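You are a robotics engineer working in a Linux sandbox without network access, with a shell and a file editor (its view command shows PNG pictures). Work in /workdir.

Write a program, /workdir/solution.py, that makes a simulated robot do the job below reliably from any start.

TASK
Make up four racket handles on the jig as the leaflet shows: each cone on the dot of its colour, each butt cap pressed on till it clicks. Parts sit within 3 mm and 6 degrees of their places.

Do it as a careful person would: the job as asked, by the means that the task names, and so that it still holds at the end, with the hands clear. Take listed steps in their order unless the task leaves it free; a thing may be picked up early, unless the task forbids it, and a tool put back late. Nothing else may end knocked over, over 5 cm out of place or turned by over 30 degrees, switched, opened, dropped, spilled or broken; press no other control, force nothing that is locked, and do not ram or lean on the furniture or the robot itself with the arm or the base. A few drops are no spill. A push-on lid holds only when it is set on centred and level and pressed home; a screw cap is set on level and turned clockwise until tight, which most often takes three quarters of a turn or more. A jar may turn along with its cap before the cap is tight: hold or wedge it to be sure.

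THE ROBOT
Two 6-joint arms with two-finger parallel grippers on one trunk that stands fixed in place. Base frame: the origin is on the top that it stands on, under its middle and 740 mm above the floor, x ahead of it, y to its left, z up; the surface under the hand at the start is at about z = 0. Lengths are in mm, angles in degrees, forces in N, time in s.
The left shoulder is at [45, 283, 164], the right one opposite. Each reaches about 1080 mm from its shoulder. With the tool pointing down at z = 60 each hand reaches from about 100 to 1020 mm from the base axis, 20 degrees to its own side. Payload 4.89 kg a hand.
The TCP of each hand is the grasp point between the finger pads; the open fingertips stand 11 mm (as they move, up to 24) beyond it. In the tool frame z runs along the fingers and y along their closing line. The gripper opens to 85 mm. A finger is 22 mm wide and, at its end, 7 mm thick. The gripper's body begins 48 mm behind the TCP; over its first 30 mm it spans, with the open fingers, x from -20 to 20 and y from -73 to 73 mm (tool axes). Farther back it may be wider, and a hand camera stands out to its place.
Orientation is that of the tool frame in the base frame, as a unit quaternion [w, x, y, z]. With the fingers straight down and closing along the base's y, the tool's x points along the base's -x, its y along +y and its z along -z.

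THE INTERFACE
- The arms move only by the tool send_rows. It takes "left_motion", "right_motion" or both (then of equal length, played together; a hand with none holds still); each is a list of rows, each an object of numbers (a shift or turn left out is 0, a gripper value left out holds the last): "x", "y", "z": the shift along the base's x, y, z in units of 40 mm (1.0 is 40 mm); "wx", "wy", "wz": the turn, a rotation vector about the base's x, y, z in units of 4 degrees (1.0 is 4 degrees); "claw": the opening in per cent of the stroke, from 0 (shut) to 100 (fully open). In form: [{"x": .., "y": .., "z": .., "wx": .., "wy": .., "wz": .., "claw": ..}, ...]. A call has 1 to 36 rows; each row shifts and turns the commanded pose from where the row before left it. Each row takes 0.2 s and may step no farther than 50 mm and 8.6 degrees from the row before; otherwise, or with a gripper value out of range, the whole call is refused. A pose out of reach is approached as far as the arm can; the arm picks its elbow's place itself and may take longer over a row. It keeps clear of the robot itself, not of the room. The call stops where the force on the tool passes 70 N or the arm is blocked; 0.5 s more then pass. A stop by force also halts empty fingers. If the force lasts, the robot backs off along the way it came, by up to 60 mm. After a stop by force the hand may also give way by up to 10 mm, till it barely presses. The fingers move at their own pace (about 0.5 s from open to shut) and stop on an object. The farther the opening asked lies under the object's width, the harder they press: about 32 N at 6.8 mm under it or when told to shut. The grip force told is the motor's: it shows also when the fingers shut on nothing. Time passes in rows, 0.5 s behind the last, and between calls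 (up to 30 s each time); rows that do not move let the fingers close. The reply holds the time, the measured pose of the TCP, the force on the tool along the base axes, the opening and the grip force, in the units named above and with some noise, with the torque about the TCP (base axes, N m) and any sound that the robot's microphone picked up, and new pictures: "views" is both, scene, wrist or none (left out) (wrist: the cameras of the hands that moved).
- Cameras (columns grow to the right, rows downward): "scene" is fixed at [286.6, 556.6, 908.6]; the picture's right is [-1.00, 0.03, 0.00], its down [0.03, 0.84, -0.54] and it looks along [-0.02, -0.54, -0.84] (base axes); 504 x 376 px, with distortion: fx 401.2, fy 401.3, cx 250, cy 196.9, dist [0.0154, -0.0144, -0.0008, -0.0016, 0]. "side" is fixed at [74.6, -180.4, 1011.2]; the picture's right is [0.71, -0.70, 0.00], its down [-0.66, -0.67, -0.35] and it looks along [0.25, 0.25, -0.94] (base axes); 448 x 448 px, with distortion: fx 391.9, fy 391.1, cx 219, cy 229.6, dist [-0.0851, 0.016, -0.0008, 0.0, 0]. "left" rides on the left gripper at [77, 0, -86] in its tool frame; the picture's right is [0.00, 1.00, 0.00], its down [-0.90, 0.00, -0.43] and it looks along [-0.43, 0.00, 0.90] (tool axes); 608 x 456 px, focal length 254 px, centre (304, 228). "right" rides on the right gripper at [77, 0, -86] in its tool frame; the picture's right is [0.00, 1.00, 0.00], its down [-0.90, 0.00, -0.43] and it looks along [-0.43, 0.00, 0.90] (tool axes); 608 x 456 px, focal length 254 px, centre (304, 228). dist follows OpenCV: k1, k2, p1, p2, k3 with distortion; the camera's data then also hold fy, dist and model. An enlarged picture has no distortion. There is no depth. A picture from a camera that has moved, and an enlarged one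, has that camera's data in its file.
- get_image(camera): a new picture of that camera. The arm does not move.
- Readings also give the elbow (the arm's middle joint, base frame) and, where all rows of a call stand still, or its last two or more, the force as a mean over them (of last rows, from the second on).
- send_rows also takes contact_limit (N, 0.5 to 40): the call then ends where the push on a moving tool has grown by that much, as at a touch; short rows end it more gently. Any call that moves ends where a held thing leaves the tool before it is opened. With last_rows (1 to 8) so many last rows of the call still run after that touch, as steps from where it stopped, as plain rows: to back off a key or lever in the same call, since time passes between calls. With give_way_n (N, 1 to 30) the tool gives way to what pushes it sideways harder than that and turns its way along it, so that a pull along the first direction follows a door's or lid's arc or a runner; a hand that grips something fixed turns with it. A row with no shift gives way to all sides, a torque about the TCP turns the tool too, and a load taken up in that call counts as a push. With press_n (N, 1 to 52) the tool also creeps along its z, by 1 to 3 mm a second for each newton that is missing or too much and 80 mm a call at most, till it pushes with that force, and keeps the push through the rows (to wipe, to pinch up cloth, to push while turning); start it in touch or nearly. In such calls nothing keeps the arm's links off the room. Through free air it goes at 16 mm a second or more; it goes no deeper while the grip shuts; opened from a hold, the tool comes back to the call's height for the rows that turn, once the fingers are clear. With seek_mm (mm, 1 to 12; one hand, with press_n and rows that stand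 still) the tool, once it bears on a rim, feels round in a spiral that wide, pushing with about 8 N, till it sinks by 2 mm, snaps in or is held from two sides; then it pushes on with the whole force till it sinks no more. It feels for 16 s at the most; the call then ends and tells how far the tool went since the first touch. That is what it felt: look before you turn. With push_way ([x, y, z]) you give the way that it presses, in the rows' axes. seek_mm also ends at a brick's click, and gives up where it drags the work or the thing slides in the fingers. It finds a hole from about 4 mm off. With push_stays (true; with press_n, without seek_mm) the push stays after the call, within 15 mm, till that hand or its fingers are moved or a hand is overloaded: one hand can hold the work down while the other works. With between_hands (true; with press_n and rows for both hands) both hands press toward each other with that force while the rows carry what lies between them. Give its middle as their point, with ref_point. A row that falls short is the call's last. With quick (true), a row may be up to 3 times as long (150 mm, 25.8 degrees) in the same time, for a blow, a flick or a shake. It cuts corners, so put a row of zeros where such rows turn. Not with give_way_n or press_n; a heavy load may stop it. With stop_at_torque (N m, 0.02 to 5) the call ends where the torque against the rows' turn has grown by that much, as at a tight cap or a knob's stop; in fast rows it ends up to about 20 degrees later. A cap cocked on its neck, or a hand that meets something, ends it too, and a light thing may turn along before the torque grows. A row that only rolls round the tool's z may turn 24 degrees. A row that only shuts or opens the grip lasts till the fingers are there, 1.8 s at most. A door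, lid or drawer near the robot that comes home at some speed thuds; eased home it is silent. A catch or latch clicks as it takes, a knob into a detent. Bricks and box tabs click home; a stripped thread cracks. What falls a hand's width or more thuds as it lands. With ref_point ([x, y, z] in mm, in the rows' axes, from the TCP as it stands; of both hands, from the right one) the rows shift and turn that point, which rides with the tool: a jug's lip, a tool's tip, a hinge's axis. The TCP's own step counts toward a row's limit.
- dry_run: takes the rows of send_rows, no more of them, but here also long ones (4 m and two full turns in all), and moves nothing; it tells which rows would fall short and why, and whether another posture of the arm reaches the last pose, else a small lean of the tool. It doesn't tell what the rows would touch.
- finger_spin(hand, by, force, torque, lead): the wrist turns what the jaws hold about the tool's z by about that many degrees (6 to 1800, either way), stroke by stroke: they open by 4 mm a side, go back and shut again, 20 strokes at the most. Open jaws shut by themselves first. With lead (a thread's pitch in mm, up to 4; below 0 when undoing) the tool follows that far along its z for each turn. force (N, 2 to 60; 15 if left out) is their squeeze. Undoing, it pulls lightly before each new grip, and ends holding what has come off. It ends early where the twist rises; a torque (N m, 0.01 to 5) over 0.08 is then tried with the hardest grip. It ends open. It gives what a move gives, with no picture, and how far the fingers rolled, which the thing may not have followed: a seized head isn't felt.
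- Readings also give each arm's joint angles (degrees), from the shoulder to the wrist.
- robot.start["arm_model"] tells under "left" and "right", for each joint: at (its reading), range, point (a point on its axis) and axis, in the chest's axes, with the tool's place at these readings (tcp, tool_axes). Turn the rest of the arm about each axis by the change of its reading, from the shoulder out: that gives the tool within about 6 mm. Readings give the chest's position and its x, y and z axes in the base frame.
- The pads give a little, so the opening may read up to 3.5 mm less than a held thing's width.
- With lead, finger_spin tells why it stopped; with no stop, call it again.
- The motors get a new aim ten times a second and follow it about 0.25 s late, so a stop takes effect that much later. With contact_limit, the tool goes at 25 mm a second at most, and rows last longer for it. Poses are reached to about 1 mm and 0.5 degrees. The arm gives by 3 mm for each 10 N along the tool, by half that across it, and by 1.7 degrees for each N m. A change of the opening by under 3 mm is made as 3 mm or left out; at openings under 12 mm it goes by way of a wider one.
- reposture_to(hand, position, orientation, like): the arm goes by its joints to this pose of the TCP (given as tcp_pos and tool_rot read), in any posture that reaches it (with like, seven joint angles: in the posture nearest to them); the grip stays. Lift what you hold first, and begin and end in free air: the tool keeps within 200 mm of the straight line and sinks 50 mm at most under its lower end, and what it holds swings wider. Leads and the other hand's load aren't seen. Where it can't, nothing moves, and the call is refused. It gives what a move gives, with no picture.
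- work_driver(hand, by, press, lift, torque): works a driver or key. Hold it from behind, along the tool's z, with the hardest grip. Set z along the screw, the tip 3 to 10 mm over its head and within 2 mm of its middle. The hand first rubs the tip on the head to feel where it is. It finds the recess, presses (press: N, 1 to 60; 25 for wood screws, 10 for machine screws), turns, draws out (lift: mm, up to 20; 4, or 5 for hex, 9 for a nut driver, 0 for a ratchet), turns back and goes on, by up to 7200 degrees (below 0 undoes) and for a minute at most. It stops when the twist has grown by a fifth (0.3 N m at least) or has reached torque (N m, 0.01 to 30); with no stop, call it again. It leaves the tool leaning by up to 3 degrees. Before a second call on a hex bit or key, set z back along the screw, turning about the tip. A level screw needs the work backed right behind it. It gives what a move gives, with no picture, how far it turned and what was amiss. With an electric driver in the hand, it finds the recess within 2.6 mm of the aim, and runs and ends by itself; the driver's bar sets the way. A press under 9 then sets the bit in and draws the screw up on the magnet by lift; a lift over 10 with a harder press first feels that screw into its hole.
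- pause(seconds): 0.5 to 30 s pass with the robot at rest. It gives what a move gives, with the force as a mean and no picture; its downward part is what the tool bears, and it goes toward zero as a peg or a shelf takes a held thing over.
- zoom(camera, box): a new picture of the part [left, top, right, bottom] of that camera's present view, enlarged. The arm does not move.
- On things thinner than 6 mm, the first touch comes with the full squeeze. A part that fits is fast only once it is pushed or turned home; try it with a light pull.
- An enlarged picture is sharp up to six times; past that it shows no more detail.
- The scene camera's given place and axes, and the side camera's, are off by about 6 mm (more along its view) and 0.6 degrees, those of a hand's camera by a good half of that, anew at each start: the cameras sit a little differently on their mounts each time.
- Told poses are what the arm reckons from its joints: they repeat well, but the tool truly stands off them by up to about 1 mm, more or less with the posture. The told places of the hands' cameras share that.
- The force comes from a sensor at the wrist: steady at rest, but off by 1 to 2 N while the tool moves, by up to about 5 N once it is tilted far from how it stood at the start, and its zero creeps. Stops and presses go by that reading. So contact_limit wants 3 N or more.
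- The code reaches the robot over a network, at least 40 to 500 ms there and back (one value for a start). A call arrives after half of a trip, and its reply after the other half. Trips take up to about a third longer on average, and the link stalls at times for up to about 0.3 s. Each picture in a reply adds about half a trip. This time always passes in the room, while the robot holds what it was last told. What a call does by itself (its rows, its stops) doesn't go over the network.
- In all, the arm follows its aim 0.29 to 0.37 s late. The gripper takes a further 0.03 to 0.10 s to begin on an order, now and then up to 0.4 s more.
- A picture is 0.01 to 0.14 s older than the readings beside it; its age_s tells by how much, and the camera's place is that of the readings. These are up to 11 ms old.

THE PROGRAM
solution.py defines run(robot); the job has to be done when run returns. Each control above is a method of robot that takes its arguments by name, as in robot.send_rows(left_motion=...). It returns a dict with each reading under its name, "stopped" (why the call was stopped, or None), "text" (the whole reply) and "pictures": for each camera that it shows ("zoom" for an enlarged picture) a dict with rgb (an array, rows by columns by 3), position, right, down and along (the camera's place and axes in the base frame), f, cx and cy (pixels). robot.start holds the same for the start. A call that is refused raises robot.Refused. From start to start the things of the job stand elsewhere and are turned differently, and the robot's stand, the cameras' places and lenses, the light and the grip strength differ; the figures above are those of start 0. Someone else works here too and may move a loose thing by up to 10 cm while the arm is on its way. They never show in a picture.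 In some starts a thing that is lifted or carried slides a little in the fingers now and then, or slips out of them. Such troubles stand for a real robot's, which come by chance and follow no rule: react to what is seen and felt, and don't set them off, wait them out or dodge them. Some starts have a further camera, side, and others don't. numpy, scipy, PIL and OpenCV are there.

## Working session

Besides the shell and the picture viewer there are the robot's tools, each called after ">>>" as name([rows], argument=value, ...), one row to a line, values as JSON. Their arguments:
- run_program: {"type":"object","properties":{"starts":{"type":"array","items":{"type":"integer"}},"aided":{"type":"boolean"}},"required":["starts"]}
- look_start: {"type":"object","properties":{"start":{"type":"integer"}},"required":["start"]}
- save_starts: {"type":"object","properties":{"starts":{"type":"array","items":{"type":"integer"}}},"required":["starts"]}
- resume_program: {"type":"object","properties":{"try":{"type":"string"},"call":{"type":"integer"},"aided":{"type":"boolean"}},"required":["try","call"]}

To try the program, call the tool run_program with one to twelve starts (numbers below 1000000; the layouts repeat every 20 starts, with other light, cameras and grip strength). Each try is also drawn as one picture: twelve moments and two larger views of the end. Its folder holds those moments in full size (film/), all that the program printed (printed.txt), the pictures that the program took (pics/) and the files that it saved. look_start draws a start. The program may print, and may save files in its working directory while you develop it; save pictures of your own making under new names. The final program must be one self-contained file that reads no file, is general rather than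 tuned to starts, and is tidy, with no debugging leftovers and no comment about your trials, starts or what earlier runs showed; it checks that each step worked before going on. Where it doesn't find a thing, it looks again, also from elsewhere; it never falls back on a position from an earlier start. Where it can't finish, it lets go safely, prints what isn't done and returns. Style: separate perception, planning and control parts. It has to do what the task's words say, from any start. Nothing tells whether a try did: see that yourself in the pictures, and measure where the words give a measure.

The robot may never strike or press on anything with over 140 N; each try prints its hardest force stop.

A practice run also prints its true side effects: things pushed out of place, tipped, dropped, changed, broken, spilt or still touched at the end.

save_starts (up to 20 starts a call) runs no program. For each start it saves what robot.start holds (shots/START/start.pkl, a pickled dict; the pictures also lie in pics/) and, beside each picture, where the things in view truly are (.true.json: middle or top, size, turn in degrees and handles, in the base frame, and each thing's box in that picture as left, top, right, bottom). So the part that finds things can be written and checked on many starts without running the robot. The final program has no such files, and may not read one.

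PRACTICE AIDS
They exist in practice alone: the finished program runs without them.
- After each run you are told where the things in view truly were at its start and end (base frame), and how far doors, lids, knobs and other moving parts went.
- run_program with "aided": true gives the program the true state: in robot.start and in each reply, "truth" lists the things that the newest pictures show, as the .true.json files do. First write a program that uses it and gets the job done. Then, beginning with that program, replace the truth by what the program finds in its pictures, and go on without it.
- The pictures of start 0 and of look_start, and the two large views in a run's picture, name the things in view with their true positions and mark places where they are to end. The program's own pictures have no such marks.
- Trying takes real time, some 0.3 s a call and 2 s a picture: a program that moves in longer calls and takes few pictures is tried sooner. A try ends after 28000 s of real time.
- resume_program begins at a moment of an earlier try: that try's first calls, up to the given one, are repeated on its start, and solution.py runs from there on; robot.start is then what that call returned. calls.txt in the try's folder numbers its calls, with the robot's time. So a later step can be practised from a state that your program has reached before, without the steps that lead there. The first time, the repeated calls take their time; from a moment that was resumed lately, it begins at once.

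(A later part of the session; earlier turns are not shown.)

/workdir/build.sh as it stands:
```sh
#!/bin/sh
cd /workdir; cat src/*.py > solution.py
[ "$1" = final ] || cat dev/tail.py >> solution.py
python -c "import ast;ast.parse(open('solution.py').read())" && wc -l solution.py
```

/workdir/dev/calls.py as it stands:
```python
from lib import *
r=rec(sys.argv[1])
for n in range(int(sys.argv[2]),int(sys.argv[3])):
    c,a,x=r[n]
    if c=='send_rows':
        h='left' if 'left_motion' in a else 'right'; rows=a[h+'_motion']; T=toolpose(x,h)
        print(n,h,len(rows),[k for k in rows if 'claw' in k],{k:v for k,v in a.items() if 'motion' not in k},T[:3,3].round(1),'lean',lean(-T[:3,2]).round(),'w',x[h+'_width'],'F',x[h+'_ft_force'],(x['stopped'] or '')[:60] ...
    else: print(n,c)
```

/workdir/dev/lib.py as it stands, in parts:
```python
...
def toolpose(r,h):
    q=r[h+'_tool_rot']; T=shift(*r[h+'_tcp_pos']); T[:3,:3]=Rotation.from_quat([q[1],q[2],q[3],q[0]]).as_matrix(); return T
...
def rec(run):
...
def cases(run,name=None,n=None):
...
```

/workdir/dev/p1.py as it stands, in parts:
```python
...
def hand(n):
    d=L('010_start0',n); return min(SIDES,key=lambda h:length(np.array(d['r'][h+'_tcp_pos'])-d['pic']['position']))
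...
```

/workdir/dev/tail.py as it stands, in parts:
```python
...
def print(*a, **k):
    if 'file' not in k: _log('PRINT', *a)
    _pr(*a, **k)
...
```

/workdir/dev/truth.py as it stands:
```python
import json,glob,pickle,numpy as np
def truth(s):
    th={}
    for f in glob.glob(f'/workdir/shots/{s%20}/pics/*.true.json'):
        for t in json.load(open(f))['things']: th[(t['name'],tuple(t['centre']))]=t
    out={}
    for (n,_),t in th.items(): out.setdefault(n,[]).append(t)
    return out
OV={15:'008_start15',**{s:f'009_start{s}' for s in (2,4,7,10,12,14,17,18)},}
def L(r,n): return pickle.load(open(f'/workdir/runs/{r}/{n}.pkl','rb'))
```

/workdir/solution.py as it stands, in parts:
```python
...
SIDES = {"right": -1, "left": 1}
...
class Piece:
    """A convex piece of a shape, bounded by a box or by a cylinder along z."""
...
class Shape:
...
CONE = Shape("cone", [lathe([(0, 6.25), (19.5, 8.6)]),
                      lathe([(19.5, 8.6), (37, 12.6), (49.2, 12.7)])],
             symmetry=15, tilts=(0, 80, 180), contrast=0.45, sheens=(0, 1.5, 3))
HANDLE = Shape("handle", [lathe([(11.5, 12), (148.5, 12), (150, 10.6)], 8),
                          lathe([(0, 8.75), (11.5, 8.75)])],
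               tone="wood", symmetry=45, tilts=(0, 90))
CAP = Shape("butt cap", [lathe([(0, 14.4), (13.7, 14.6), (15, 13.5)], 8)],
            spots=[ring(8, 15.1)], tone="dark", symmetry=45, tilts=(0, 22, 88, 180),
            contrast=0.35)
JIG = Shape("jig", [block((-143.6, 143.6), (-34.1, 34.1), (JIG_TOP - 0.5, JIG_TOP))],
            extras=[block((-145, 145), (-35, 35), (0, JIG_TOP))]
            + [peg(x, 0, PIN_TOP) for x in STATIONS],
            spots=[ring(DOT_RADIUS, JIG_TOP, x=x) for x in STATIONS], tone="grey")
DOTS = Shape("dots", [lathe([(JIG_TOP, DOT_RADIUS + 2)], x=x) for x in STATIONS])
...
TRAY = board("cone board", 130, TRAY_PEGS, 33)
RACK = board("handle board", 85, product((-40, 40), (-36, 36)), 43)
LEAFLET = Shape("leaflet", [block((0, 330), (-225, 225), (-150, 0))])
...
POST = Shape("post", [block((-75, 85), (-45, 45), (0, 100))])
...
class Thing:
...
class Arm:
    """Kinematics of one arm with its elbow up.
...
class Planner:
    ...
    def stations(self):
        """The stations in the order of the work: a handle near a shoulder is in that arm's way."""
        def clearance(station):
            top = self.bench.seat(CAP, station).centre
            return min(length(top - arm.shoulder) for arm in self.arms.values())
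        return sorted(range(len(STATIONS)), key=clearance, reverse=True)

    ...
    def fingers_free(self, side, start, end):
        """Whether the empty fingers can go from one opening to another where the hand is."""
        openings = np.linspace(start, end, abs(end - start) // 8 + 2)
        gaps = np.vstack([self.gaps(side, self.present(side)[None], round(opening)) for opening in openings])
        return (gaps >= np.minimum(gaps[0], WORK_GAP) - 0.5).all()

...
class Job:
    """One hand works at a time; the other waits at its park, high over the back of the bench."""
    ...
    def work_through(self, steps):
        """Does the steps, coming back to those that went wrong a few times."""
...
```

```bash
cd /workdir && cat > dev/ff.py <<'EOF'
from lib import *
run='027_start48'
R=rec(run); st=R[0][2]
arms={s:Arm(st['arm_model'][s],np.array(st['chest position'])) for s in SIDES}
for n in (575,580,586):
    for name,_,a,_ in cases(run,'examine',n):
        b=a[2]; r=next(R[k][2] for k in range(n,0,-1) if 'right_tcp_pos' in R[k][2])
        p=Planner(b,arms,lambda s:toolpose(r,s))
        t=time.time()
        print(n,toolpose(r,'right')[:3,3],[p.fingers_free('right',85,o) for o in (85,60,44,25,0)],time.time()-t)
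EOF
OMP_NUM_THREADS=1 python dev/ff.py
cat > dev/resume_shim2.py <<'EOF'


# ---- practice only: picks the job up at 027_start48 call 580 ----
def _work(self):
    import pickle, glob
    bench = self.bench
    for s, h in self.hands.items(): h.opening = h.width
    d = pickle.loads(bytes.fromhex(_STATE))
    SH = {s.name: s for s in (CONE, HANDLE, CAP, JIG, DOTS, TRAY, RACK, LEAFLET, POST)}
    def un(x): return Thing(Shape(x[1], [Piece(*p) for p in x[6]]) if x[6] else SH[x[1]], x[2], x[3], x[4], True)
    v = d['bench'][1]
    bench.low, bench.high, bench.dots, bench.clicked = v['low'], v['high'], v['dots'], set(v['clicked'])
    bench.jig = un(v['jig']); bench.clutter = [un(x) for x in v['clutter']]; bench.boards = [un(x) for x in v['boards']]; bench.loose = [un(x) for x in v['loose']]
    bench.seated = {(SH[s], k) for s, k in d['bench'][2]}
    for s, c in self.eyes.cameras.items():
        c.mount, c.balance = d['cams'][s]; c.calibrated = True
    self.hand = self.hands['right']; self.hand.opening = 85
    self.work_through([partial(self.finish_station, CAP, k) for k in self.planner.stations() if k not in bench.clicked])
Job.work = _work
EOF
python - <<'EOF'
import pickle
cams={}; bench=None
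recs=[]
with open('/workdir/runs/027_start48/rec.pkl','rb') as f:
    while True:
        try: c=pickle.load(f); recs.append(c[1].get('camera'))
        except EOFError: break
with open('/workdir/runs/027_start48/cases.pkl','rb') as f:
    while True:
        try: c=pickle.load(f)
        except EOFError: break
        if c[1]>586: break
        v=c[2][0]
        if isinstance(v,tuple) and v[0]=='View': cams[recs[v[1]]]=(v[3],v[4])
        if c[0]=='examine' and c[1]==586: bench=c[2][2]
print(cams.keys(), bench[2])
open('/workdir/dev/state48.py','w').write('\n_STATE = "%s"\n'%pickle.dumps(dict(cams=cams,bench=bench)).hex())
EOF
./build.sh && cat dev/state48.py dev/resume_shim2.py >> solution.py; ls runs/027_start48 | grep -v jpg; sed -n '578,584p' runs/027_start48/calls.txt | cut -c1-150
```

```text
575 [209.1 -41.5 194.1] [np.True_, np.True_, np.True_, np.True_, np.True_] 0.19821906089782715
580 [212.6  23.6 193.5] [np.True_, np.True_, np.True_, np.False_, np.False_] 0.1701183319091797
586 [ 260.7 -106.7   93. ] [np.True_, np.True_, np.True_, np.True_, np.True_] 0.1749427318572998
dict_keys(['right', 'left']) [('cone', 1), ('handle', 2), ('butt cap', 1), ('handle', 1), ('cone', 3), ('butt cap', 0), ('cone', 0), ('handle', 0), ('handle', 3), ('cone', 2)]
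2068 solution.py
calls.txt
cases.pkl
film
film.png
log.txt
pics
printed.txt
rec.pkl
solution.py
578 1429.5 s send_rows
579 1430.0 s get_image
580 1430.8 s zoom
581 1446.2 s dry_run
582 1448.1 s send_rows
583 1453.2 s send_rows
584 1456.4 s send_rows
```

>>> resume_program(try="027_start48", call=578)

```text
start 48: the program ran to its end; ended at 1828 s after 151 calls; force stops 0; side effects: none; picture: runs/028_start48/film.png
truly, at the start (base frame, mm): handle jig middle [210.0, 125.0, 61.0], turned -90.0 degrees; handle cone middle [363.0, -48.0, 25.0], turned 136.0 degrees; wooden handle middle [240.0, 431.0, 83.0], turned 90.0 degrees; handle cone middle [354.0, -195.0, 33.0], turned 29.0 degrees; wooden handle middle [240.0, 359.0, 83.0], turned 90.0 degrees; handle cone middle [377.0, -142.0, 33.0], turned 161.0 degrees; wooden handle middle [320.0, 431.0, 83.0], turned 90.0 degrees; handle cone middle [311.0, -114.0, 33.0], turned 90.0 degrees; wooden handle middle [320.0, 359.0, 83.0], turned 90.0 degrees; butt cap middle [215.0, -138.0, 16.0], turned 54.0 degrees; butt cap middle [236.0, -232.0, 13.0], turned 101.0 degrees; butt cap middle [300.0, -66.0, 13.0], turned 11.0 degrees; butt cap middle [260.0, -186.0, 16.0], turned 90.0 degrees; handle leaflet middle [570.0, 141.0, 133.0], turned -88.0 degrees; cone board middle [303.0, -150.0, 17.0], turned -90.0 degrees; unwinder leaflet middle [579.0, -315.0, 813.0], turned -90.0 degrees
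truly, at the end (base frame, mm): handle jig middle [210.0, 125.0, 61.0], turned -90.0 degrees; handle cone middle [210.0, 230.0, 51.0], turned -76.0 degrees; wooden handle middle [210.0, 230.0, 139.0], turned -180.0 degrees; handle cone middle [210.0, 160.0, 51.0], turned 86.0 degrees; wooden handle middle [210.0, 90.0, 139.0], turned -44.0 degrees; handle cone middle [210.0, 91.0, 51.0], turned -155.0 degrees; wooden handle middle [210.0, 160.0, 139.0], turned 45.0 degrees; handle cone middle [210.0, 20.0, 51.0], turned 164.0 degrees; wooden handle middle [210.0, 20.0, 139.0], turned 90.0 degrees; butt cap middle [210.0, 90.0, 211.0], turned 46.0 degrees; butt cap middle [210.0, 230.0, 211.0], turned -45.0 degrees; butt cap middle [210.0, 20.0, 211.0], turned 90.0 degrees; butt cap middle [210.0, 160.0, 211.0], turned -136.0 degrees
All four handles are made up.
```

```bash
cd /workdir && cut -c1-170 runs/028_start48/log.txt | head -70; python dev/calls.py 028_start48 1 14 | cut -c1-160
```

```text
[  0 1399s] == butt cap 2
[  0 1400s]   plan None
[  0 1402s]   plan None
[  0 1405s]   plan None
[  0 1407s]   plan None
[  7 1437s]   plan right c21.1 g7.2 open30 lean42 pick12.6 [219.1 -52.5  36.7]
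[  9 1439s]   examine butt cap [219.9 -51.6  16.1] h-11.6 t80.6 s0.65
[ 12 1461s]   plan right c14.0 g7.2 open30 lean12 pick5.7 [217.3 -55.   39.8]
[ 13 1462s]     track True butt cap [212.7 -41.3  14.6] h39.2 t88.2 s0.90 moved [-7.2 10.3 -1.5]
[ 14 1463s]   examine butt cap [212.6 -41.4  14.7] h31.5 t87.8 s0.98
[ 19 1486s]   plan right c21.6 g8.3 open25 lean45 pick12.1 [221.8 -54.8  31.1]
[ 21 1488s]   examine butt cap [213.9 -41.7  15.1] h95.6 t87.6 s0.86
[ 23 1508s]   plan right c21.9 g8.7 open25 lean5 pick12.2 [217.1 -47.6  38.2]
[ 32 1534s]      right {'contact_limit': 5} [409.3, 116.8, 39.3] F [-0.5, 0.2, 0.6] w 15.1 stopped in row 19 (right hand): the force on the tool changed by as mu []
[ 33 1536s]      right {'contact_limit': 5} [409.3, 116.7, 39.2] F [-0.8, 0.3, 0.5] w 15.1 stopped in row 4 (right hand): the force on the tool changed by as muc []
[ 43 1562s]   plan left c15.3 g0.5 open44 lean58 pick9.0 [413.1 133.3  31.2]
[ 45 1564s]   examine butt cap [405.3 121.1  14.7] h151.4 t87.6 s0.95
[ 47 1567s]   plan left c12.3 g0.5 open44 lean58 pick8.5 [412.7 134.5  30.4]
[ 55 1593s]     track True jig [210.  126.   25.7] h90.0 t0.0 s1.00 moved [-0.5  1.1 -0. ]
[ 56 1594s]   held butt cap [229.9 178.9 275.1] h-135.4 t1.0 s0.91 moved [-0.2 -0.2  2.1] [0.2 0.6 0.1]
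[ 56 1595s]   seated handle [209.9 160.1 139.4] h89.6 t0.1 s0.82 off [-0.1 -0.9  0.4]
[ 59 1601s]   lower from [210.1 159.8 221.6] t0.1
[ 61 1613s]      left {'contact_limit': 8} [222.5, 171.0, 229.2] F [0.0, 0.1, 0.4] w 29.2 stopped in row 10 (left hand): the force on the tool changed by as muc []
[ 61 1613s]   lower True [210.8 159.5 204.3] F [0.0, 0.1, 0.4]
[ 65 1620s]   seated butt cap [210.6 159.7 211. ] h89.2 t0.2 s0.89 off [ 0.2 -1.3  0. ]
[ 70 1627s]   seated butt cap [210.4 160.3 211.1] h89.4 t1.0 s1.00 off [ 0.1 -1.   0.1]
[ 73 1634s]      left {'contact_limit': 5} [211.1, 160.1, 242.9] F [-0.1, 0.3, 0.9] w 0.0 stopped in row 12 (left hand): the force on the tool changed by as muc []
[ 74 1640s]      left {'press_n': 18, 'push_way': [0, 0, -1]} [210.9, 159.9, 242.3] F [-0.4, 0.4, 17.9] w 0.0  []
[ 76 1648s]      left {'press_n': 34, 'push_way': [0, 0, -1]} [211.6, 159.5, 241.0] F [-2.0, 1.5, 32.6] w 0.0  ['heard: snap']
[ 79 1654s] == butt cap 3
[ 79 1655s]   plan None
[ 79 1655s]   plan None
[ 79 1655s]   plan None
[ 79 1656s]   plan None
[ 82 1670s]   plan left c15.7 g1.2 open44 lean45 pick7.3 [ 222.4 -108.9   35.2]
[ 84 1672s]   examine butt cap [ 211.7 -107.9   15.5] h175.6 t180.0 s0.89
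[ 86 1678s]   plan left c15.0 g1.2 open44 lean45 pick7.2 [ 224.2 -108.9   35.2]
[ 95 1707s]      left {'contact_limit': 5} [405.4, 99.4, 28.5] F [-1.0, -1.0, 0.5] w 29.2 stopped in row 18 (left hand): the force on the tool changed by as muc []
[ 96 1709s]      left {'contact_limit': 5} [405.4, 99.2, 28.5] F [-0.9, -1.0, 0.3] w 29.2 stopped in row 3 (left hand): the force on the tool changed by as much []
[ 98 1714s]   plan None
[103 1721s]   examine butt cap [406.  121.3  14.8] h-69.8 t87.8 s0.99
[106 1728s]   plan left c12.2 g0.5 open44 lean58 pick7.8 [406.3 136.7  30.3]
[108 1730s]   examine butt cap [405.4 122.4  14.9] h-89.5 t85.7 s0.95
[110 1732s]   plan left c11.7 g0 open44 lean56 pick8.2 [405.5 140.   27. ]
[119 1764s]   held butt cap [229.5 249.8 274.3] h-134.7 t2.2 s0.87 moved [ 1.1 -0.4  3.6] [0.  2.3 0.1]
[119 1764s]   seated handle [210.3 231.2 138.6] h89.9 t0.1 s0.82 off [ 0.3 -0.1 -0.4]
[120 1766s]   lower from [210.4 230.9 221.5] t0.5
[122 1780s]      left {'contact_limit': 8} [219.6, 239.7, 233.1] F [0.7, -0.1, 1.8] w 29.2 stopped in row 8 (left hand): the force on the tool changed by as much []
[122 1780s]   lower True [210.8 231.4 203.9] F [0.7, -0.1, 1.8]
[126 1788s]   seated butt cap [210.1 230.9 211.1] h90.3 t0.3 s0.92 off [ 0.2 -0.5  0.1]
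[131 1796s]   seated butt cap [210.1 231.1 211.2] h90.1 t1.0 s0.99 off [ 0.4 -0.1  0.2]
[134 1804s]      left {'contact_limit': 5} [210.3, 230.7, 243.1] F [-0.1, 0.3, 1.2] w 0.0 stopped in row 12 (left hand): the force on the tool changed by as muc []
[135 1811s]      left {'press_n': 18, 'push_way': [0, 0, -1]} [211.1, 231.0, 242.4] F [-1.3, 0.8, 17.7] w 0.0  []
[137 1819s]      left {'press_n': 34, 'push_way': [0, 0, -1]} [211.1, 230.5, 241.1] F [-3.9, 1.0, 33.7] w 0.0  ['heard: snap']
[151 1838s]   seated butt cap [211.3  21.6 211.2] h89.3 t0.1 s0.98 off [1.2 0.5 0.2]
[151 1838s]   seated butt cap [211.4  21.6 211.2] h89.4 t0.1 s0.98 off [1.3 0.5 0.2]
[151 1838s]   seated butt cap [210.6  20.9 211. ] h89.6 t0.1 s1.00 off [ 0.5 -0.2 -0. ]
[151 1838s]   seated butt cap [210.6  20.9 211. ] h89.6 t0.1 s1.00 off [ 0.5 -0.2  0. ]
[151 1838s]   seated butt cap [210.9  91.7 211.1] h90.4 t0.1 s0.93 off [1.  0.6 0.1]
[151 1838s]   seated butt cap [211.   91.7 211.2] h90.2 t0.1 s0.92 off [1.  0.6 0.2]
[151 1838s]   seated butt cap [210.3  90.9 211. ] h90.2 t0.1 s1.00 off [ 0.3 -0.2 -0. ]
[151 1838s]   seated butt cap [210.3  90.9 211. ] h89.5 t0.1 s1.00 off [ 0.3 -0.2 -0. ]
[151 1838s]   seated butt cap [211.2 161.4 211.2] h90.0 t0.1 s0.92 off [1.3 0.2 0.2]
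[151 1838s]   seated butt cap [210.5 160.6 211. ] h90.4 t0.2 s1.00 off [ 0.7 -0.5 -0. ]
[151 1838s]   seated butt cap [210.5 160.6 211. ] h90.1 t0.2 s1.00 off [ 0.7 -0.5 -0. ]
[151 1838s]   seated butt cap [210.9 231.6 211.2] h91.8 t0.1 s1.00 off [1.2 0.4 0.2]
[151 1839s]   seated butt cap [210.3 231.  210.9] h89.7 t0.1 s1.00 off [ 0.5 -0.2 -0.1]
[151 1839s]   seated butt cap [210.2 231.  210.9] h89.7 t0.1 s1.00 off [ 0.5 -0.2 -0.1]
[151 1839s] PRINT All four handles are made up.
1 dry_run
2 right 3 [] {} [213.   24.  223.6] lean 20.0 w 85.3 F [0.6, -0.4, -0.8]  []
3 right 17 [] {} [ 127.  -187.3  679.9] lean 0.0 w 85.3 F [0.1, 0.2, -0.1]  []
4 dry_run
5 right 2 [{'claw': 35.294117647058826}] {} [ 127.1 -187.2  679.9] lean 0.0 w 30.0 F [-0.2, 0.2, -0.7]  []
6 right 20 [] {} [289.8  -9.1 365.3] lean 37.0 w 30.0 F [-1.2, 1.1, 0.3]  []
7 right 10 [] {} [ 239.4 -109.5  103.8] lean 42.0 w 30.0 F [-1.3, 1.5, 0.6]  []
8 get_image
9 zoom
10 dry_run
11 right 6 [] {} [ 325.2 -230.9  107.6] lean 23.0 w 30.0 F [-1.5, 1.0, 0.0]  []
12 right 9 [] {} [198.8 -50.9 127.1] lean 12.0 w 30.0 F [0.8, -0.5, -0.8]  []
13 get_image
```

View /workdir/runs/028_start48/film.png

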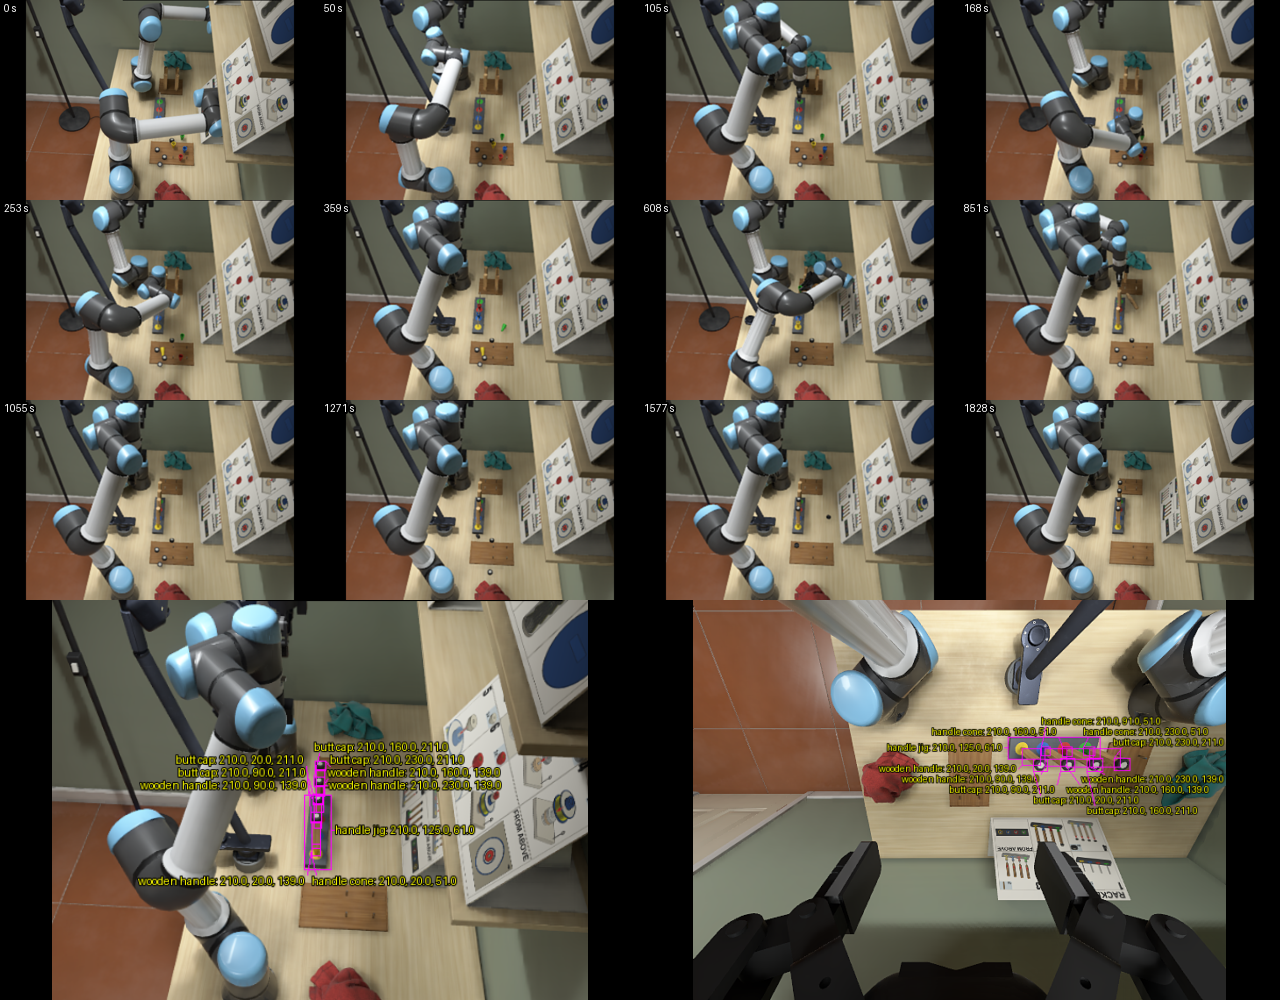

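```bash
cd /workdir && mkdir -p dev/src_029 && cp src/*.py dev/src_029/ && ./build.sh final && cp solution.py dev/final_029.py && python dev/lint.py 110 && grep -n "open(\|pickle\|practice\|development" solution.py; tail -15 solution.py
```

```text
1963 solution.py
unused run 1955
unused arg flat places 608
0 []
                  for station in range(len(STATIONS)) if (shape, station) not in bench.seated]
        faults += [f"the cap of station {station + 1} has not clicked" for shape, station in bench.seated
                   if shape is CAP and station not in bench.clicked]
        return faults + [f"the cap of station {station + 1} is no longer there" for station in bench.spoilt]


def run(robot):
    job = Job(robot)
    for stage in (job.work, job.leave, job.review):
        try:
            stage()
        except SETBACKS as trouble:
            print(f"Trouble: {trouble}")
    undone = job.undone()
    print("Not done: " + "; ".join(undone) if undone else "All four handles are made up.")
```

>>> run_program(starts=[89,90,91,92,93,94,95,96,97,98])

```text
start 89: the program ran to its end; ended at 951 s after 430 calls; force stops 0; side effects: none; picture: runs/029_start89/film.png
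truly, at the start (base frame, mm): handle jig middle [160.0, 121.0, 61.0], turned 170.0 degrees; handle cone middle [249.0, -97.0, 25.0], turned -139.0 degrees; wooden handle middle [218.0, 378.0, 83.0], turned 87.0 degrees; handle cone middle [332.0, -102.0, 25.0], turned 49.0 degrees; wooden handle middle [214.0, 306.0, 83.0], turned 87.0 degrees; handle cone middle [338.0, -231.0, 33.0], turned 90.0 degrees; wooden handle middle [298.0, 373.0, 83.0], turned 87.0 degrees; handle cone middle [236.0, -155.0, 33.0], turned 0.0 degrees; wooden handle middle [294.0, 302.0, 83.0], turned 87.0 degrees; butt cap middle [142.0, -172.0, 16.0], turned -31.0 degrees; butt cap middle [152.0, -231.0, 16.0], turned 90.0 degrees; butt cap middle [204.0, -224.0, 16.0], turned -138.0 degrees; butt cap middle [320.0, -179.0, 16.0], turned -137.0 degrees; handle leaflet middle [510.0, 72.0, 133.0], turned -90.0 degrees; handle board middle [256.0, 340.0, 22.0], turned -93.0 degrees; cone board middle [250.0, -195.0, 17.0], turned -90.0 degrees
truly, at the end (base frame, mm): handle jig middle [160.0, 121.0, 61.0], turned 170.0 degrees; handle cone middle [263.0, 102.0, 51.0], turned -134.0 degrees; wooden handle middle [125.0, 127.0, 139.0], turned 80.0 degrees; handle cone middle [194.0, 115.0, 51.0], turned 66.0 degrees; wooden handle middle [263.0, 102.0, 139.0], turned 80.0 degrees; handle cone middle [126.0, 127.0, 51.0], turned 143.0 degrees; wooden handle middle [194.0, 115.0, 139.0], turned 80.0 degrees; handle cone middle [56.0, 139.0, 51.0], turned 32.0 degrees; wooden handle middle [56.0, 140.0, 139.0], turned 80.0 degrees; butt cap middle [56.0, 140.0, 211.0], turned -55.0 degrees; butt cap middle [125.0, 127.0, 211.0], turned 125.0 degrees; butt cap middle [194.0, 115.0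, 211.0], turned -100.0 degrees; butt cap middle [263.0, 102.0, 211.0], turned -100.0 degrees; unwinder leaflet middle [529.0, -365.0, 813.0], turned -90.0 degrees
All four handles are made up.

start 90: the program ran to its end; ended at 1013 s after 479 calls; force stops 0; side effects: none; picture: runs/029_start90/film.png
truly, at the start (base frame, mm): handle jig middle [282.0, 54.0, 61.0], turned -123.0 degrees; handle cone middle [454.0, -175.0, 33.0], turned 133.0 degrees; wooden handle middle [344.0, 375.0, 83.0], turned 93.0 degrees; handle cone middle [372.0, -201.0, 33.0], turned -7.0 degrees; wooden handle middle [348.0, 303.0, 83.0], turned 43.0 degrees; handle cone middle [483.0, -245.0, 33.0], turned -152.0 degrees; wooden handle middle [424.0, 379.0, 83.0], turned 91.0 degrees; handle cone middle [408.0, -159.0, 33.0], turned 90.0 degrees; wooden handle middle [427.0, 307.0, 83.0], turned 87.0 degrees; butt cap middle [311.0, -134.0, 16.0], turned -162.0 degrees; butt cap middle [325.0, -281.0, 12.0], turned 85.0 degrees; butt cap middle [362.0, -121.0, 16.0], turned 170.0 degrees; butt cap middle [417.0, -114.0, 13.0], turned -92.0 degrees; handle leaflet middle [649.0, 87.0, 133.0], turned -91.0 degrees; handle board middle [386.0, 341.0, 22.0], turned -87.0 degrees; cone board middle [400.0, -195.0, 17.0], turned -90.0 degrees
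truly, at the end (base frame, mm): handle jig middle [282.0, 54.0, 61.0], turned -123.0 degrees; handle cone middle [340.0, 142.0, 51.0], turned 174.0 degrees; wooden handle middle [224.0, -34.0, 139.0], turned 57.0 degrees; handle cone middle [301.0, 83.0, 51.0], turned 25.0 degrees; wooden handle middle [301.0, 83.0, 139.0], turned 58.0 degrees; handle cone middle [263.0, 25.0, 51.0], turned -87.0 degrees; wooden handle middle [263.0, 24.0, 139.0], turned 12.0 degrees; handle cone middle [224.0, -34.0, 51.0], turned 114.0 degrees; wooden handle middle [340.0, 142.0, 139.0], turned 102.0 degrees; butt cap middle [224.0, -34.0, 211.0], turned -168.0 degrees; butt cap middle [301.0, 83.0, 211.0], turned -77.0 degrees; butt cap middle [263.0, 24.0, 211.0], turned -168.0 degrees; butt cap middle [340.0, 142.0, 211.0], turned -34.0 degrees
Trouble: the handle has slipped out of the fingers
Trouble: the fingers have missed the butt cap
All four handles are made up.

start 91: the program ran to its end; ended at 930 s after 428 calls; force stops 0; side effects: none; picture: runs/029_start91/film.png
truly, at the start (base frame, mm): handle jig middle [206.0, 122.0, 61.0], turned -13.0 degrees; handle cone middle [355.0, -96.0, 25.0], turned -136.0 degrees; wooden handle middle [239.0, 378.0, 83.0], turned 75.0 degrees; handle cone middle [268.0, -241.0, 33.0], turned 86.0 degrees; wooden handle middle [235.0, 306.0, 83.0], turned 84.0 degrees; handle cone middle [388.0, -195.0, 33.0], turned -71.0 degrees; wooden handle middle [318.0, 375.0, 83.0], turned 81.0 degrees; handle cone middle [324.0, -214.0, 33.0], turned 12.0 degrees; wooden handle middle [315.0, 302.0, 83.0], turned 89.0 degrees; butt cap middle [202.0, -159.0, 16.0], turned 90.0 degrees; butt cap middle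 [202.0, -231.0, 16.0], turned 90.0 degrees; butt cap middle [257.0, -159.0, 16.0], turned 90.0 degrees; butt cap middle [296.0, -106.0, 12.0], turned -98.0 degrees; handle leaflet middle [560.0, 59.0, 133.0], turned -91.0 degrees; cone board middle [300.0, -195.0, 17.0], turned -90.0 degrees; red t-shirt middle [317.0, -494.0, 32.0], its own corners (two of the hem, then the upper outer ends) [[396.0, -490.0, 1.0], [324.0, -498.0, 1.0], [268.0, -396.0, 1.0], [372.0, -571.0, 1.0]], the middle of its top edge [233.0, -472.0, 5.0], 21% lying open
truly, at the end (base frame, mm): handle jig middle [206.0, 122.0, 61.0], turned -13.0 degrees; handle cone middle [104.0, 146.0, 51.0], turned -89.0 degrees; wooden handle middle [308.0, 99.0, 139.0], turned 78.0 degrees; handle cone middle [171.0, 130.0, 51.0], turned 135.0 degrees; wooden handle middle [104.0, 145.0, 139.0], turned 123.0 degrees; handle cone middle [240.0, 115.0, 51.0], turned -22.0 degrees; wooden handle middle [172.0, 130.0, 139.0], turned 78.0 degrees; handle cone middle [308.0, 99.0, 51.0], turned 18.0 degrees; wooden handle middle [240.0, 115.0, 139.0], turned 123.0 degrees; butt cap middle [240.0, 115.0, 211.0], turned 123.0 degrees; butt cap middle [172.0, 130.0, 211.0], turned 123.0 degrees; butt cap middle [308.0, 99.0, 211.0], turned 123.0 degrees; butt cap middle [104.0, 145.0, 211.0], turned -102.0 degrees
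All four handles are made up.

start 92: the program ran to its end; ended at 783 s after 430 calls; force stops 0; side effects: none; picture: runs/029_start92/film.png
truly, at the start (base frame, mm): handle jig middle [147.0, 156.0, 61.0], turned 173.0 degrees; handle cone middle [313.0, -296.0, 33.0], turned -153.0 degrees; wooden handle middle [234.0, 337.0, 83.0], turned 95.0 degrees; handle cone middle [336.0, -149.0, 25.0], turned 152.0 degrees; wooden handle middle [234.0, 265.0, 83.0], turned 102.0 degrees; handle cone middle [400.0, -242.0, 33.0], turned 46.0 degrees; wooden handle middle [315.0, 336.0, 83.0], turned 93.0 degrees; handle cone middle [337.0, -233.0, 33.0], turned -94.0 degrees; wooden handle middle [314.0, 265.0, 83.0], turned 88.0 degrees; butt cap middle [244.0, -330.0, 12.0], turned -174.0 degrees; butt cap middle [207.0, -227.0, 16.0], turned 12.0 degrees; butt cap middle [262.0, -165.0, 14.0], turned -89.0 degrees; butt cap middle [398.0, -185.0, 16.0], turned 89.0 degrees; handle leaflet middle [568.0, -38.0, 133.0], turned -90.0 degrees; cone board middle [300.0, -245.0, 17.0], turned -90.0 degrees; handle board middle [274.0, 301.0, 22.0], turned -91.0 degrees
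truly, at the end (base frame, mm): handle jig middle [147.0, 156.0, 61.0], turned 173.0 degrees; handle cone middle [251.0, 143.0, 51.0], turned -96.0 degrees; wooden handle middle [43.0, 169.0, 139.0], turned 83.0 degrees; handle cone middle [182.0, 152.0, 51.0], turned -169.0 degrees; wooden handle middle [112.0, 160.0, 139.0], turned 84.0 degrees; handle cone middle [112.0, 160.0, 51.0], turned 111.0 degrees; wooden handle middle [251.0, 144.0, 139.0], turned 84.0 degrees; handle cone middle [43.0, 169.0, 51.0], turned 58.0 degrees; wooden handle middle [182.0, 152.0, 139.0], turned 83.0 degrees; butt cap middle [112.0, 161.0, 212.0], turned 38.0 degrees; butt cap middle [251.0, 144.0, 211.0], turned 39.0 degrees; butt cap middle [182.0, 152.0, 212.0], turned -96.0 degrees; butt cap middle [43.0, 169.0, 211.0], turned 173.0 degrees
All four handles are made up.

start 93: the program ran to its end; ended at 816 s after 450 calls; force stops 0; side effects: none; picture: runs/029_start93/film.png
truly, at the start (base frame, mm): handle jig middle [167.0, 168.0, 61.0], turned 5.0 degrees; handle cone middle [330.0, -251.0, 33.0], turned 8.0 degrees; wooden handle middle [292.0, 380.0, 83.0], turned 91.0 degrees; handle cone middle [266.0, -213.0, 33.0], turned 7.0 degrees; wooden handle middle [293.0, 308.0, 83.0], turned 91.0 degrees; handle cone middle [388.0, -231.0, 33.0], turned 90.0 degrees; wooden handle middle [372.0, 381.0, 83.0], turned 91.0 degrees; handle cone middle [340.0, -138.0, 33.0], turned 88.0 degrees; wooden handle middle [373.0, 309.0, 83.0], turned 91.0 degrees; butt cap middle [195.0, -176.0, 16.0], turned -153.0 degrees; butt cap middle [206.0, -248.0, 16.0], turned -169.0 degrees; butt cap middle [397.0, -101.0, 8.0], turned 18.0 degrees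; butt cap middle [250.0, -113.0, 13.0], turned -98.0 degrees; handle leaflet middle [562.0, -4.0, 133.0], turned -92.0 degrees; cone board middle [300.0, -195.0, 17.0], turned -90.0 degrees; handle board middle [332.0, 344.0, 22.0], turned -89.0 degrees
truly, at the end (base frame, mm): handle jig middle [167.0, 168.0, 61.0], turned 5.0 degrees; handle cone middle [62.0, 159.0, 51.0], turned 78.0 degrees; wooden handle middle [272.0, 178.0, 139.0], turned 95.0 degrees; handle cone middle [132.0, 165.0, 51.0], turned 45.0 degrees; wooden handle middle [202.0, 171.0, 139.0], turned 95.0 degrees; handle cone middle [202.0, 171.0, 51.0], turned 155.0 degrees; wooden handle middle [63.0, 158.0, 139.0], turned 5.0 degrees; handle cone middle [271.0, 178.0, 51.0], turned 116.0 degrees; wooden handle middle [132.0, 165.0, 139.0], turned 95.0 degrees; butt cap middle [202.0, 171.0, 211.0], turned -175.0 degrees; butt cap middle [272.0, 178.0, 211.0], turned -130.0 degrees; butt cap middle [63.0, 158.0, 211.0], turned 5.0 degrees; butt cap middle [132.0, 165.0, 211.0], turned -84.0 degrees
All four handles are made up.

start 94: the program ran to its end; ended at 966 s after 442 calls; force stops 0; side effects: none; picture: runs/029_start94/film.png
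truly, at the start (base frame, mm): handle jig middle [167.0, 50.0, 61.0], turned -109.0 degrees; handle cone middle [304.0, -249.0, 33.0], turned 9.0 degrees; wooden handle middle [194.0, 351.0, 83.0], turned 111.0 degrees; handle cone middle [280.0, -95.0, 10.0], turned -179.0 degrees; wooden handle middle [220.0, 284.0, 83.0], turned 111.0 degrees; handle cone middle [302.0, -201.0, 33.0], turned 4.0 degrees; wooden handle middle [268.0, 380.0, 83.0], turned 111.0 degrees; handle cone middle [251.0, -192.0, 33.0], turned -87.0 degrees; wooden handle middle [294.0, 313.0, 83.0], turned 111.0 degrees; butt cap middle [352.0, -173.0, 16.0], turned -59.0 degrees; butt cap middle [152.0, -231.0, 16.0], turned 90.0 degrees; butt cap middle [227.0, -135.0, 16.0], turned 31.0 degrees; butt cap middle [205.0, -217.0, 16.0], turned -99.0 degrees; handle leaflet middle [500.0, 51.0, 133.0], turned -90.0 degrees; cone board middle [250.0, -195.0, 17.0], turned -90.0 degrees; handle board middle [244.0, 332.0, 22.0], turned -69.0 degrees
truly, at the end (base frame, mm): handle jig middle [167.0, 50.0, 61.0], turned -109.0 degrees; handle cone middle [201.0, 150.0, 51.0], turned 65.0 degrees; wooden handle middle [178.0, 83.0, 139.0], turned 116.0 degrees; handle cone middle [179.0, 84.0, 51.0], turned -94.0 degrees; wooden handle middle [156.0, 17.0, 139.0], turned 117.0 degrees; handle cone middle [156.0, 17.0, 51.0], turned 79.0 degrees; wooden handle middle [133.0, -49.0, 139.0], turned -108.0 degrees; handle cone middle [133.0, -49.0, 51.0], turned 9.0 degrees; wooden handle middle [201.0, 149.0, 139.0], turned 71.0 degrees; butt cap middle [201.0, 149.0, 211.0], turned -20.0 degrees; butt cap middle [178.0, 83.0, 211.0], turned 117.0 degrees; butt cap middle [156.0, 17.0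, 211.0], turned 27.0 degrees; butt cap middle [133.0, -49.0, 211.0], turned -108.0 degrees; unwinder leaflet middle [529.0, -365.0, 813.0], turned -90.0 degrees
All four handles are made up.

start 95: the program ran to its end; ended at 834 s after 468 calls; force stops 0; side effects: none; picture: runs/029_start95/film.png
truly, at the start (base frame, mm): handle jig middle [318.0, -114.0, 61.0], turned 26.0 degrees; handle cone middle [387.0, -247.0, 25.0], turned 176.0 degrees; wooden handle middle [362.0, 235.0, 83.0], turned 84.0 degrees; handle cone middle [466.0, -286.0, 33.0], turned 75.0 degrees; wooden handle middle [355.0, 163.0, 83.0], turned 84.0 degrees; handle cone middle [491.0, -345.0, 33.0], turned 87.0 degrees; wooden handle middle [442.0, 227.0, 83.0], turned 84.0 degrees; handle cone middle [406.0, -359.0, 33.0], turned -67.0 degrees; wooden handle middle [435.0, 155.0, 83.0], turned 84.0 degrees; butt cap middle [302.0, -309.0, 16.0], turned 90.0 degrees; butt cap middle [369.0, -433.0, 12.0], turned 55.0 degrees; butt cap middle [353.0, -335.0, 16.0], turned 68.0 degrees; butt cap middle [357.0, -381.0, 16.0], turned 90.0 degrees; handle leaflet middle [661.0, -106.0, 133.0], turned -90.0 degrees; handle board middle [398.0, 195.0, 22.0], turned -96.0 degrees; cone board middle [400.0, -345.0, 17.0], turned -90.0 degrees
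truly, at the end (base frame, mm): handle jig middle [318.0, -114.0, 61.0], turned 26.0 degrees; handle cone middle [224.0, -160.0, 51.0], turned -163.0 degrees; wooden handle middle [224.0, -160.0, 139.0], turned 72.0 degrees; handle cone middle [287.0, -130.0, 51.0], turned 162.0 degrees; wooden handle middle [412.0, -67.0, 139.0], turned 71.0 degrees; handle cone middle [350.0, -98.0, 51.0], turned 134.0 degrees; wooden handle middle [349.0, -98.0, 139.0], turned 72.0 degrees; handle cone middle [412.0, -67.0, 51.0], turned -11.0 degrees; wooden handle middle [287.0, -130.0, 139.0], turned 71.0 degrees; butt cap middle [412.0, -67.0, 211.0], turned 116.0 degrees; butt cap middle [224.0, -160.0, 211.0], turned 117.0 degrees; butt cap middle [349.0, -98.0, 211.0], turned 72.0 degrees; butt cap middle [287.0, -129.0, 211.0], turned 116.0 degrees
Trouble: the fingers have missed the red cone
All four handles are made up.

start 96: the program ran to its end; ended at 929 s after 457 calls; force stops 0; side effects: none; picture: runs/029_start96/film.png
truly, at the start (base frame, mm): handle jig middle [321.0, 215.0, 61.0], turned -18.0 degrees; handle cone middle [488.0, -85.0, 33.0], turned -4.0 degrees; wooden handle middle [340.0, 431.0, 83.0], turned 90.0 degrees; handle cone middle [425.0, -116.0, 33.0], turned -88.0 degrees; wooden handle middle [340.0, 359.0, 83.0], turned 90.0 degrees; handle cone middle [472.0, -194.0, 33.0], turned 57.0 degrees; wooden handle middle [420.0, 431.0, 83.0], turned 90.0 degrees; handle cone middle [409.0, -58.0, 25.0], turned -29.0 degrees; wooden handle middle [420.0, 359.0, 83.0], turned 90.0 degrees; butt cap middle [250.0, -103.0, 8.0], turned -7.0 degrees; butt cap middle [290.0, -162.0, 16.0], turned -176.0 degrees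; butt cap middle [374.0, -149.0, 16.0], turned 58.0 degrees; butt cap middle [353.0, -48.0, 8.0], turned -85.0 degrees; handle leaflet middle [654.0, 150.0, 133.0], turned -88.0 degrees; handle board middle [380.0, 395.0, 22.0], turned -90.0 degrees; cone board middle [400.0, -145.0, 17.0], turned -90.0 degrees
truly, at the end (base frame, mm): handle jig middle [321.0, 215.0, 61.0], turned -18.0 degrees; handle cone middle [221.0, 247.0, 51.0], turned 36.0 degrees; wooden handle middle [354.0, 204.0, 139.0], turned 27.0 degrees; handle cone middle [288.0, 226.0, 51.0], turned -55.0 degrees; wooden handle middle [421.0, 183.0, 139.0], turned 73.0 degrees; handle cone middle [354.0, 204.0, 51.0], turned 131.0 degrees; wooden handle middle [288.0, 226.0, 139.0], turned 72.0 degrees; handle cone middle [421.0, 183.0, 51.0], turned -6.0 degrees; wooden handle middle [221.0, 247.0, 139.0], turned 72.0 degrees; butt cap middle [288.0, 226.0, 211.0], turned 72.0 degrees; butt cap middle [221.0, 247.0, 212.0], turned 162.0 degrees; butt cap middle [421.0, 183.0, 211.0], turned 73.0 degrees; butt cap middle [354.0, 204.0, 211.0], turned -63.0 degrees
Trouble: the butt cap has slipped out of the fingers
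All four handles are made up.

start 97: the program ran to its end; ended at 798 s after 460 calls; force stops 0; side effects: none; picture: runs/029_start97/film.png
truly, at the start (base frame, mm): handle jig middle [210.0, 175.0, 61.0], turned -90.0 degrees; handle cone middle [300.0, -4.0, 25.0], turned -157.0 degrees; wooden handle middle [240.0, 481.0, 83.0], turned 90.0 degrees; handle cone middle [351.0, -155.0, 33.0], turned -63.0 degrees; wooden handle middle [240.0, 409.0, 83.0], turned 90.0 degrees; handle cone middle [360.0, -39.0, 33.0], turned -144.0 degrees; wooden handle middle [320.0, 481.0, 83.0], turned 90.0 degrees; handle cone middle [308.0, -59.0, 33.0], turned 90.0 degrees; wooden handle middle [320.0, 409.0, 83.0], turned 90.0 degrees; butt cap middle [413.0, -8.0, 12.0], turned -94.0 degrees; butt cap middle [202.0, -131.0, 16.0], turned 90.0 degrees; butt cap middle [245.0, -39.0, 16.0], turned 122.0 degrees; butt cap middle [257.0, -131.0, 16.0], turned 90.0 degrees; cone board middle [300.0, -95.0, 17.0], turned -90.0 degrees; handle leaflet middle [564.0, 145.0, 133.0], turned -88.0 degrees; handle board middle [280.0, 445.0, 22.0], turned -90.0 degrees
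truly, at the end (base frame, mm): handle jig middle [210.0, 175.0, 61.0], turned -90.0 degrees; handle cone middle [210.0, 280.0, 51.0], turned -139.0 degrees; wooden handle middle [210.0, 140.0, 139.0], turned -135.0 degrees; handle cone middle [210.0, 210.0, 51.0], turned -15.0 degrees; wooden handle middle [210.0, 70.0, 139.0], turned 90.0 degrees; handle cone middle [210.0, 140.0, 51.0], turned -134.0 degrees; wooden handle middle [210.0, 280.0, 139.0], turned 135.0 degrees; handle cone middle [210.0, 70.0, 51.0], turned 115.0 degrees; wooden handle middle [210.0, 210.0, 139.0], turned 45.0 degrees; butt cap middle [210.0, 140.0, 211.0], turned -45.0 degrees; butt cap middle [210.0, 210.0, 211.0], turned 135.0 degrees; butt cap middle [210.0, 280.0, 211.0], turned 180.0 degrees; butt cap middle [210.0, 70.0, 211.0], turned 89.0 degrees
Trouble: the fingers have missed the butt cap
All four handles are made up.

start 98: the program ran to its end; ended at 1164 s after 507 calls; force stops 0; side effects: none; picture: runs/029_start98/film.png
truly, at the start (base frame, mm): handle jig middle [160.0, -25.0, 61.0], turned -90.0 degrees; handle cone middle [288.0, -248.0, 33.0], turned 156.0 degrees; wooden handle middle [190.0, 281.0, 83.0], turned 90.0 degrees; handle cone middle [287.0, -350.0, 33.0], turned 34.0 degrees; wooden handle middle [190.0, 209.0, 83.0], turned 90.0 degrees; handle cone middle [342.0, -349.0, 33.0], turned -161.0 degrees; wooden handle middle [270.0, 281.0, 83.0], turned 90.0 degrees; handle cone middle [226.0, -195.0, 25.0], turned 108.0 degrees; wooden handle middle [270.0, 209.0, 83.0], turned 90.0 degrees; butt cap middle [101.0, -236.0, 8.0], turned -87.0 degrees; butt cap middle [302.0, -198.0, 8.0], turned -154.0 degrees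; butt cap middle [213.0, -297.0, 16.0], turned -103.0 degrees; handle leaflet middle [507.0, -47.0, 133.0], turned -89.0 degrees; red t-shirt middle [267.0, -594.0, 32.0], its own corners (two of the hem, then the upper outer ends) [[346.0, -590.0, 1.0], [274.0, -598.0, 1.0], [218.0, -496.0, 1.0], [322.0, -671.0, 1.0]], the middle of its top edge [183.0, -572.0, 5.0], 21% lying open
truly, at the end (base frame, mm): handle jig middle [160.0, -25.0, 61.0], turned -90.0 degrees; handle cone middle [160.0, 80.0, 51.0], turned 167.0 degrees; wooden handle middle [160.0, 10.0, 139.0], turned 91.0 degrees; handle cone middle [160.0, 10.0, 51.0], turned 23.0 degrees; wooden handle middle [160.0, 80.0, 139.0], turned 90.0 degrees; handle cone middle [160.0, -60.0, 51.0], turned -165.0 degrees; wooden handle middle [160.0, -130.0, 139.0], turned 90.0 degrees; handle cone middle [160.0, -130.0, 51.0], turned 105.0 degrees; wooden handle middle [160.0, -60.0, 139.0], turned 91.0 degrees; butt cap middle [160.0, -130.0, 211.0], turned 0.0 degrees; butt cap middle [160.0, 80.0, 211.0], turned -45.0 degrees; butt cap middle [160.0, -60.0, 212.0], turned -180.0 degrees; butt cap middle [160.0, 10.0, 211.0], turned -90.0 degrees
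Trouble: the fingers have missed the butt cap
All four handles are made up.
```

```bash
cd /workdir && cmp solution.py dev/final_029.py && cmp solution.py runs/029_start98/solution.py && echo same && ls runs/029_start89 runs/029_start89/film && ls runs/029_start89/pics | tail -12 && for s in 89 90 91 92 93 94 95 96 97 98; do echo "$s: $(tr '\n' '|' < runs/029_start$s/printed.txt)"; done; cat mont.py
```

```text
same
runs/029_start89:
calls.txt
film
film.png
pics
printed.txt
solution.py

runs/029_start89/film:
00_0s.png
01_50s.png
02_77s.png
03_116s.png
04_166s.png
05_239s.png
06_300s.png
07_416s.png
08_522s.png
09_721s.png
10_843s.png
11_951s.png
476_zoom.json
476_zoom.png
477_zoom.json
477_zoom.png
478_left.json
478_left.png
479_zoom.json
479_zoom.png
480_zoom.json
480_zoom.png
481_zoom.json
481_zoom.png
89: All four handles are made up.|
90: Trouble: the handle has slipped out of the fingers|Trouble: the fingers have missed the butt cap|All four handles are made up.|
91: All four handles are made up.|
92: All four handles are made up.|
93: All four handles are made up.|
94: All four handles are made up.|
95: Trouble: the fingers have missed the red cone|All four handles are made up.|
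96: Trouble: the butt cap has slipped out of the fingers|All four handles are made up.|
97: Trouble: the fingers have missed the butt cap|All four handles are made up.|
98: Trouble: the fingers have missed the butt cap|All four handles are made up.|
import sys,cv2,numpy as np
# mont.py out cols width files...
out,cols,w=sys.argv[1],int(sys.argv[2]),int(sys.argv[3]); ims=[]
h=w*3//4
for f in sys.argv[4:]:
    im=cv2.imread(f); s=min(w/im.shape[1],h/im.shape[0]); im=cv2.resize(im,None,fx=s,fy=s,interpolation=cv2.INTER_AREA if s<1 else cv2.INTER_CUBIC)
    c=np.zeros((h,w,3),np.uint8); c[:im.shape[0],:im.shape[1]]=im[:h,:w]; cv2.putText(c,f.split('/')[-1][:-4],(4,16),0,0.5,(255,0,255),1); ims.append(c)
while len(ims)%cols: ims.append(np.zeros((h,w,3),np.uint8))
cv2.imwrite(out,np.vstack([np.hstack(ims[i:i+cols]) for i in range(0,len(ims),cols)]))
```

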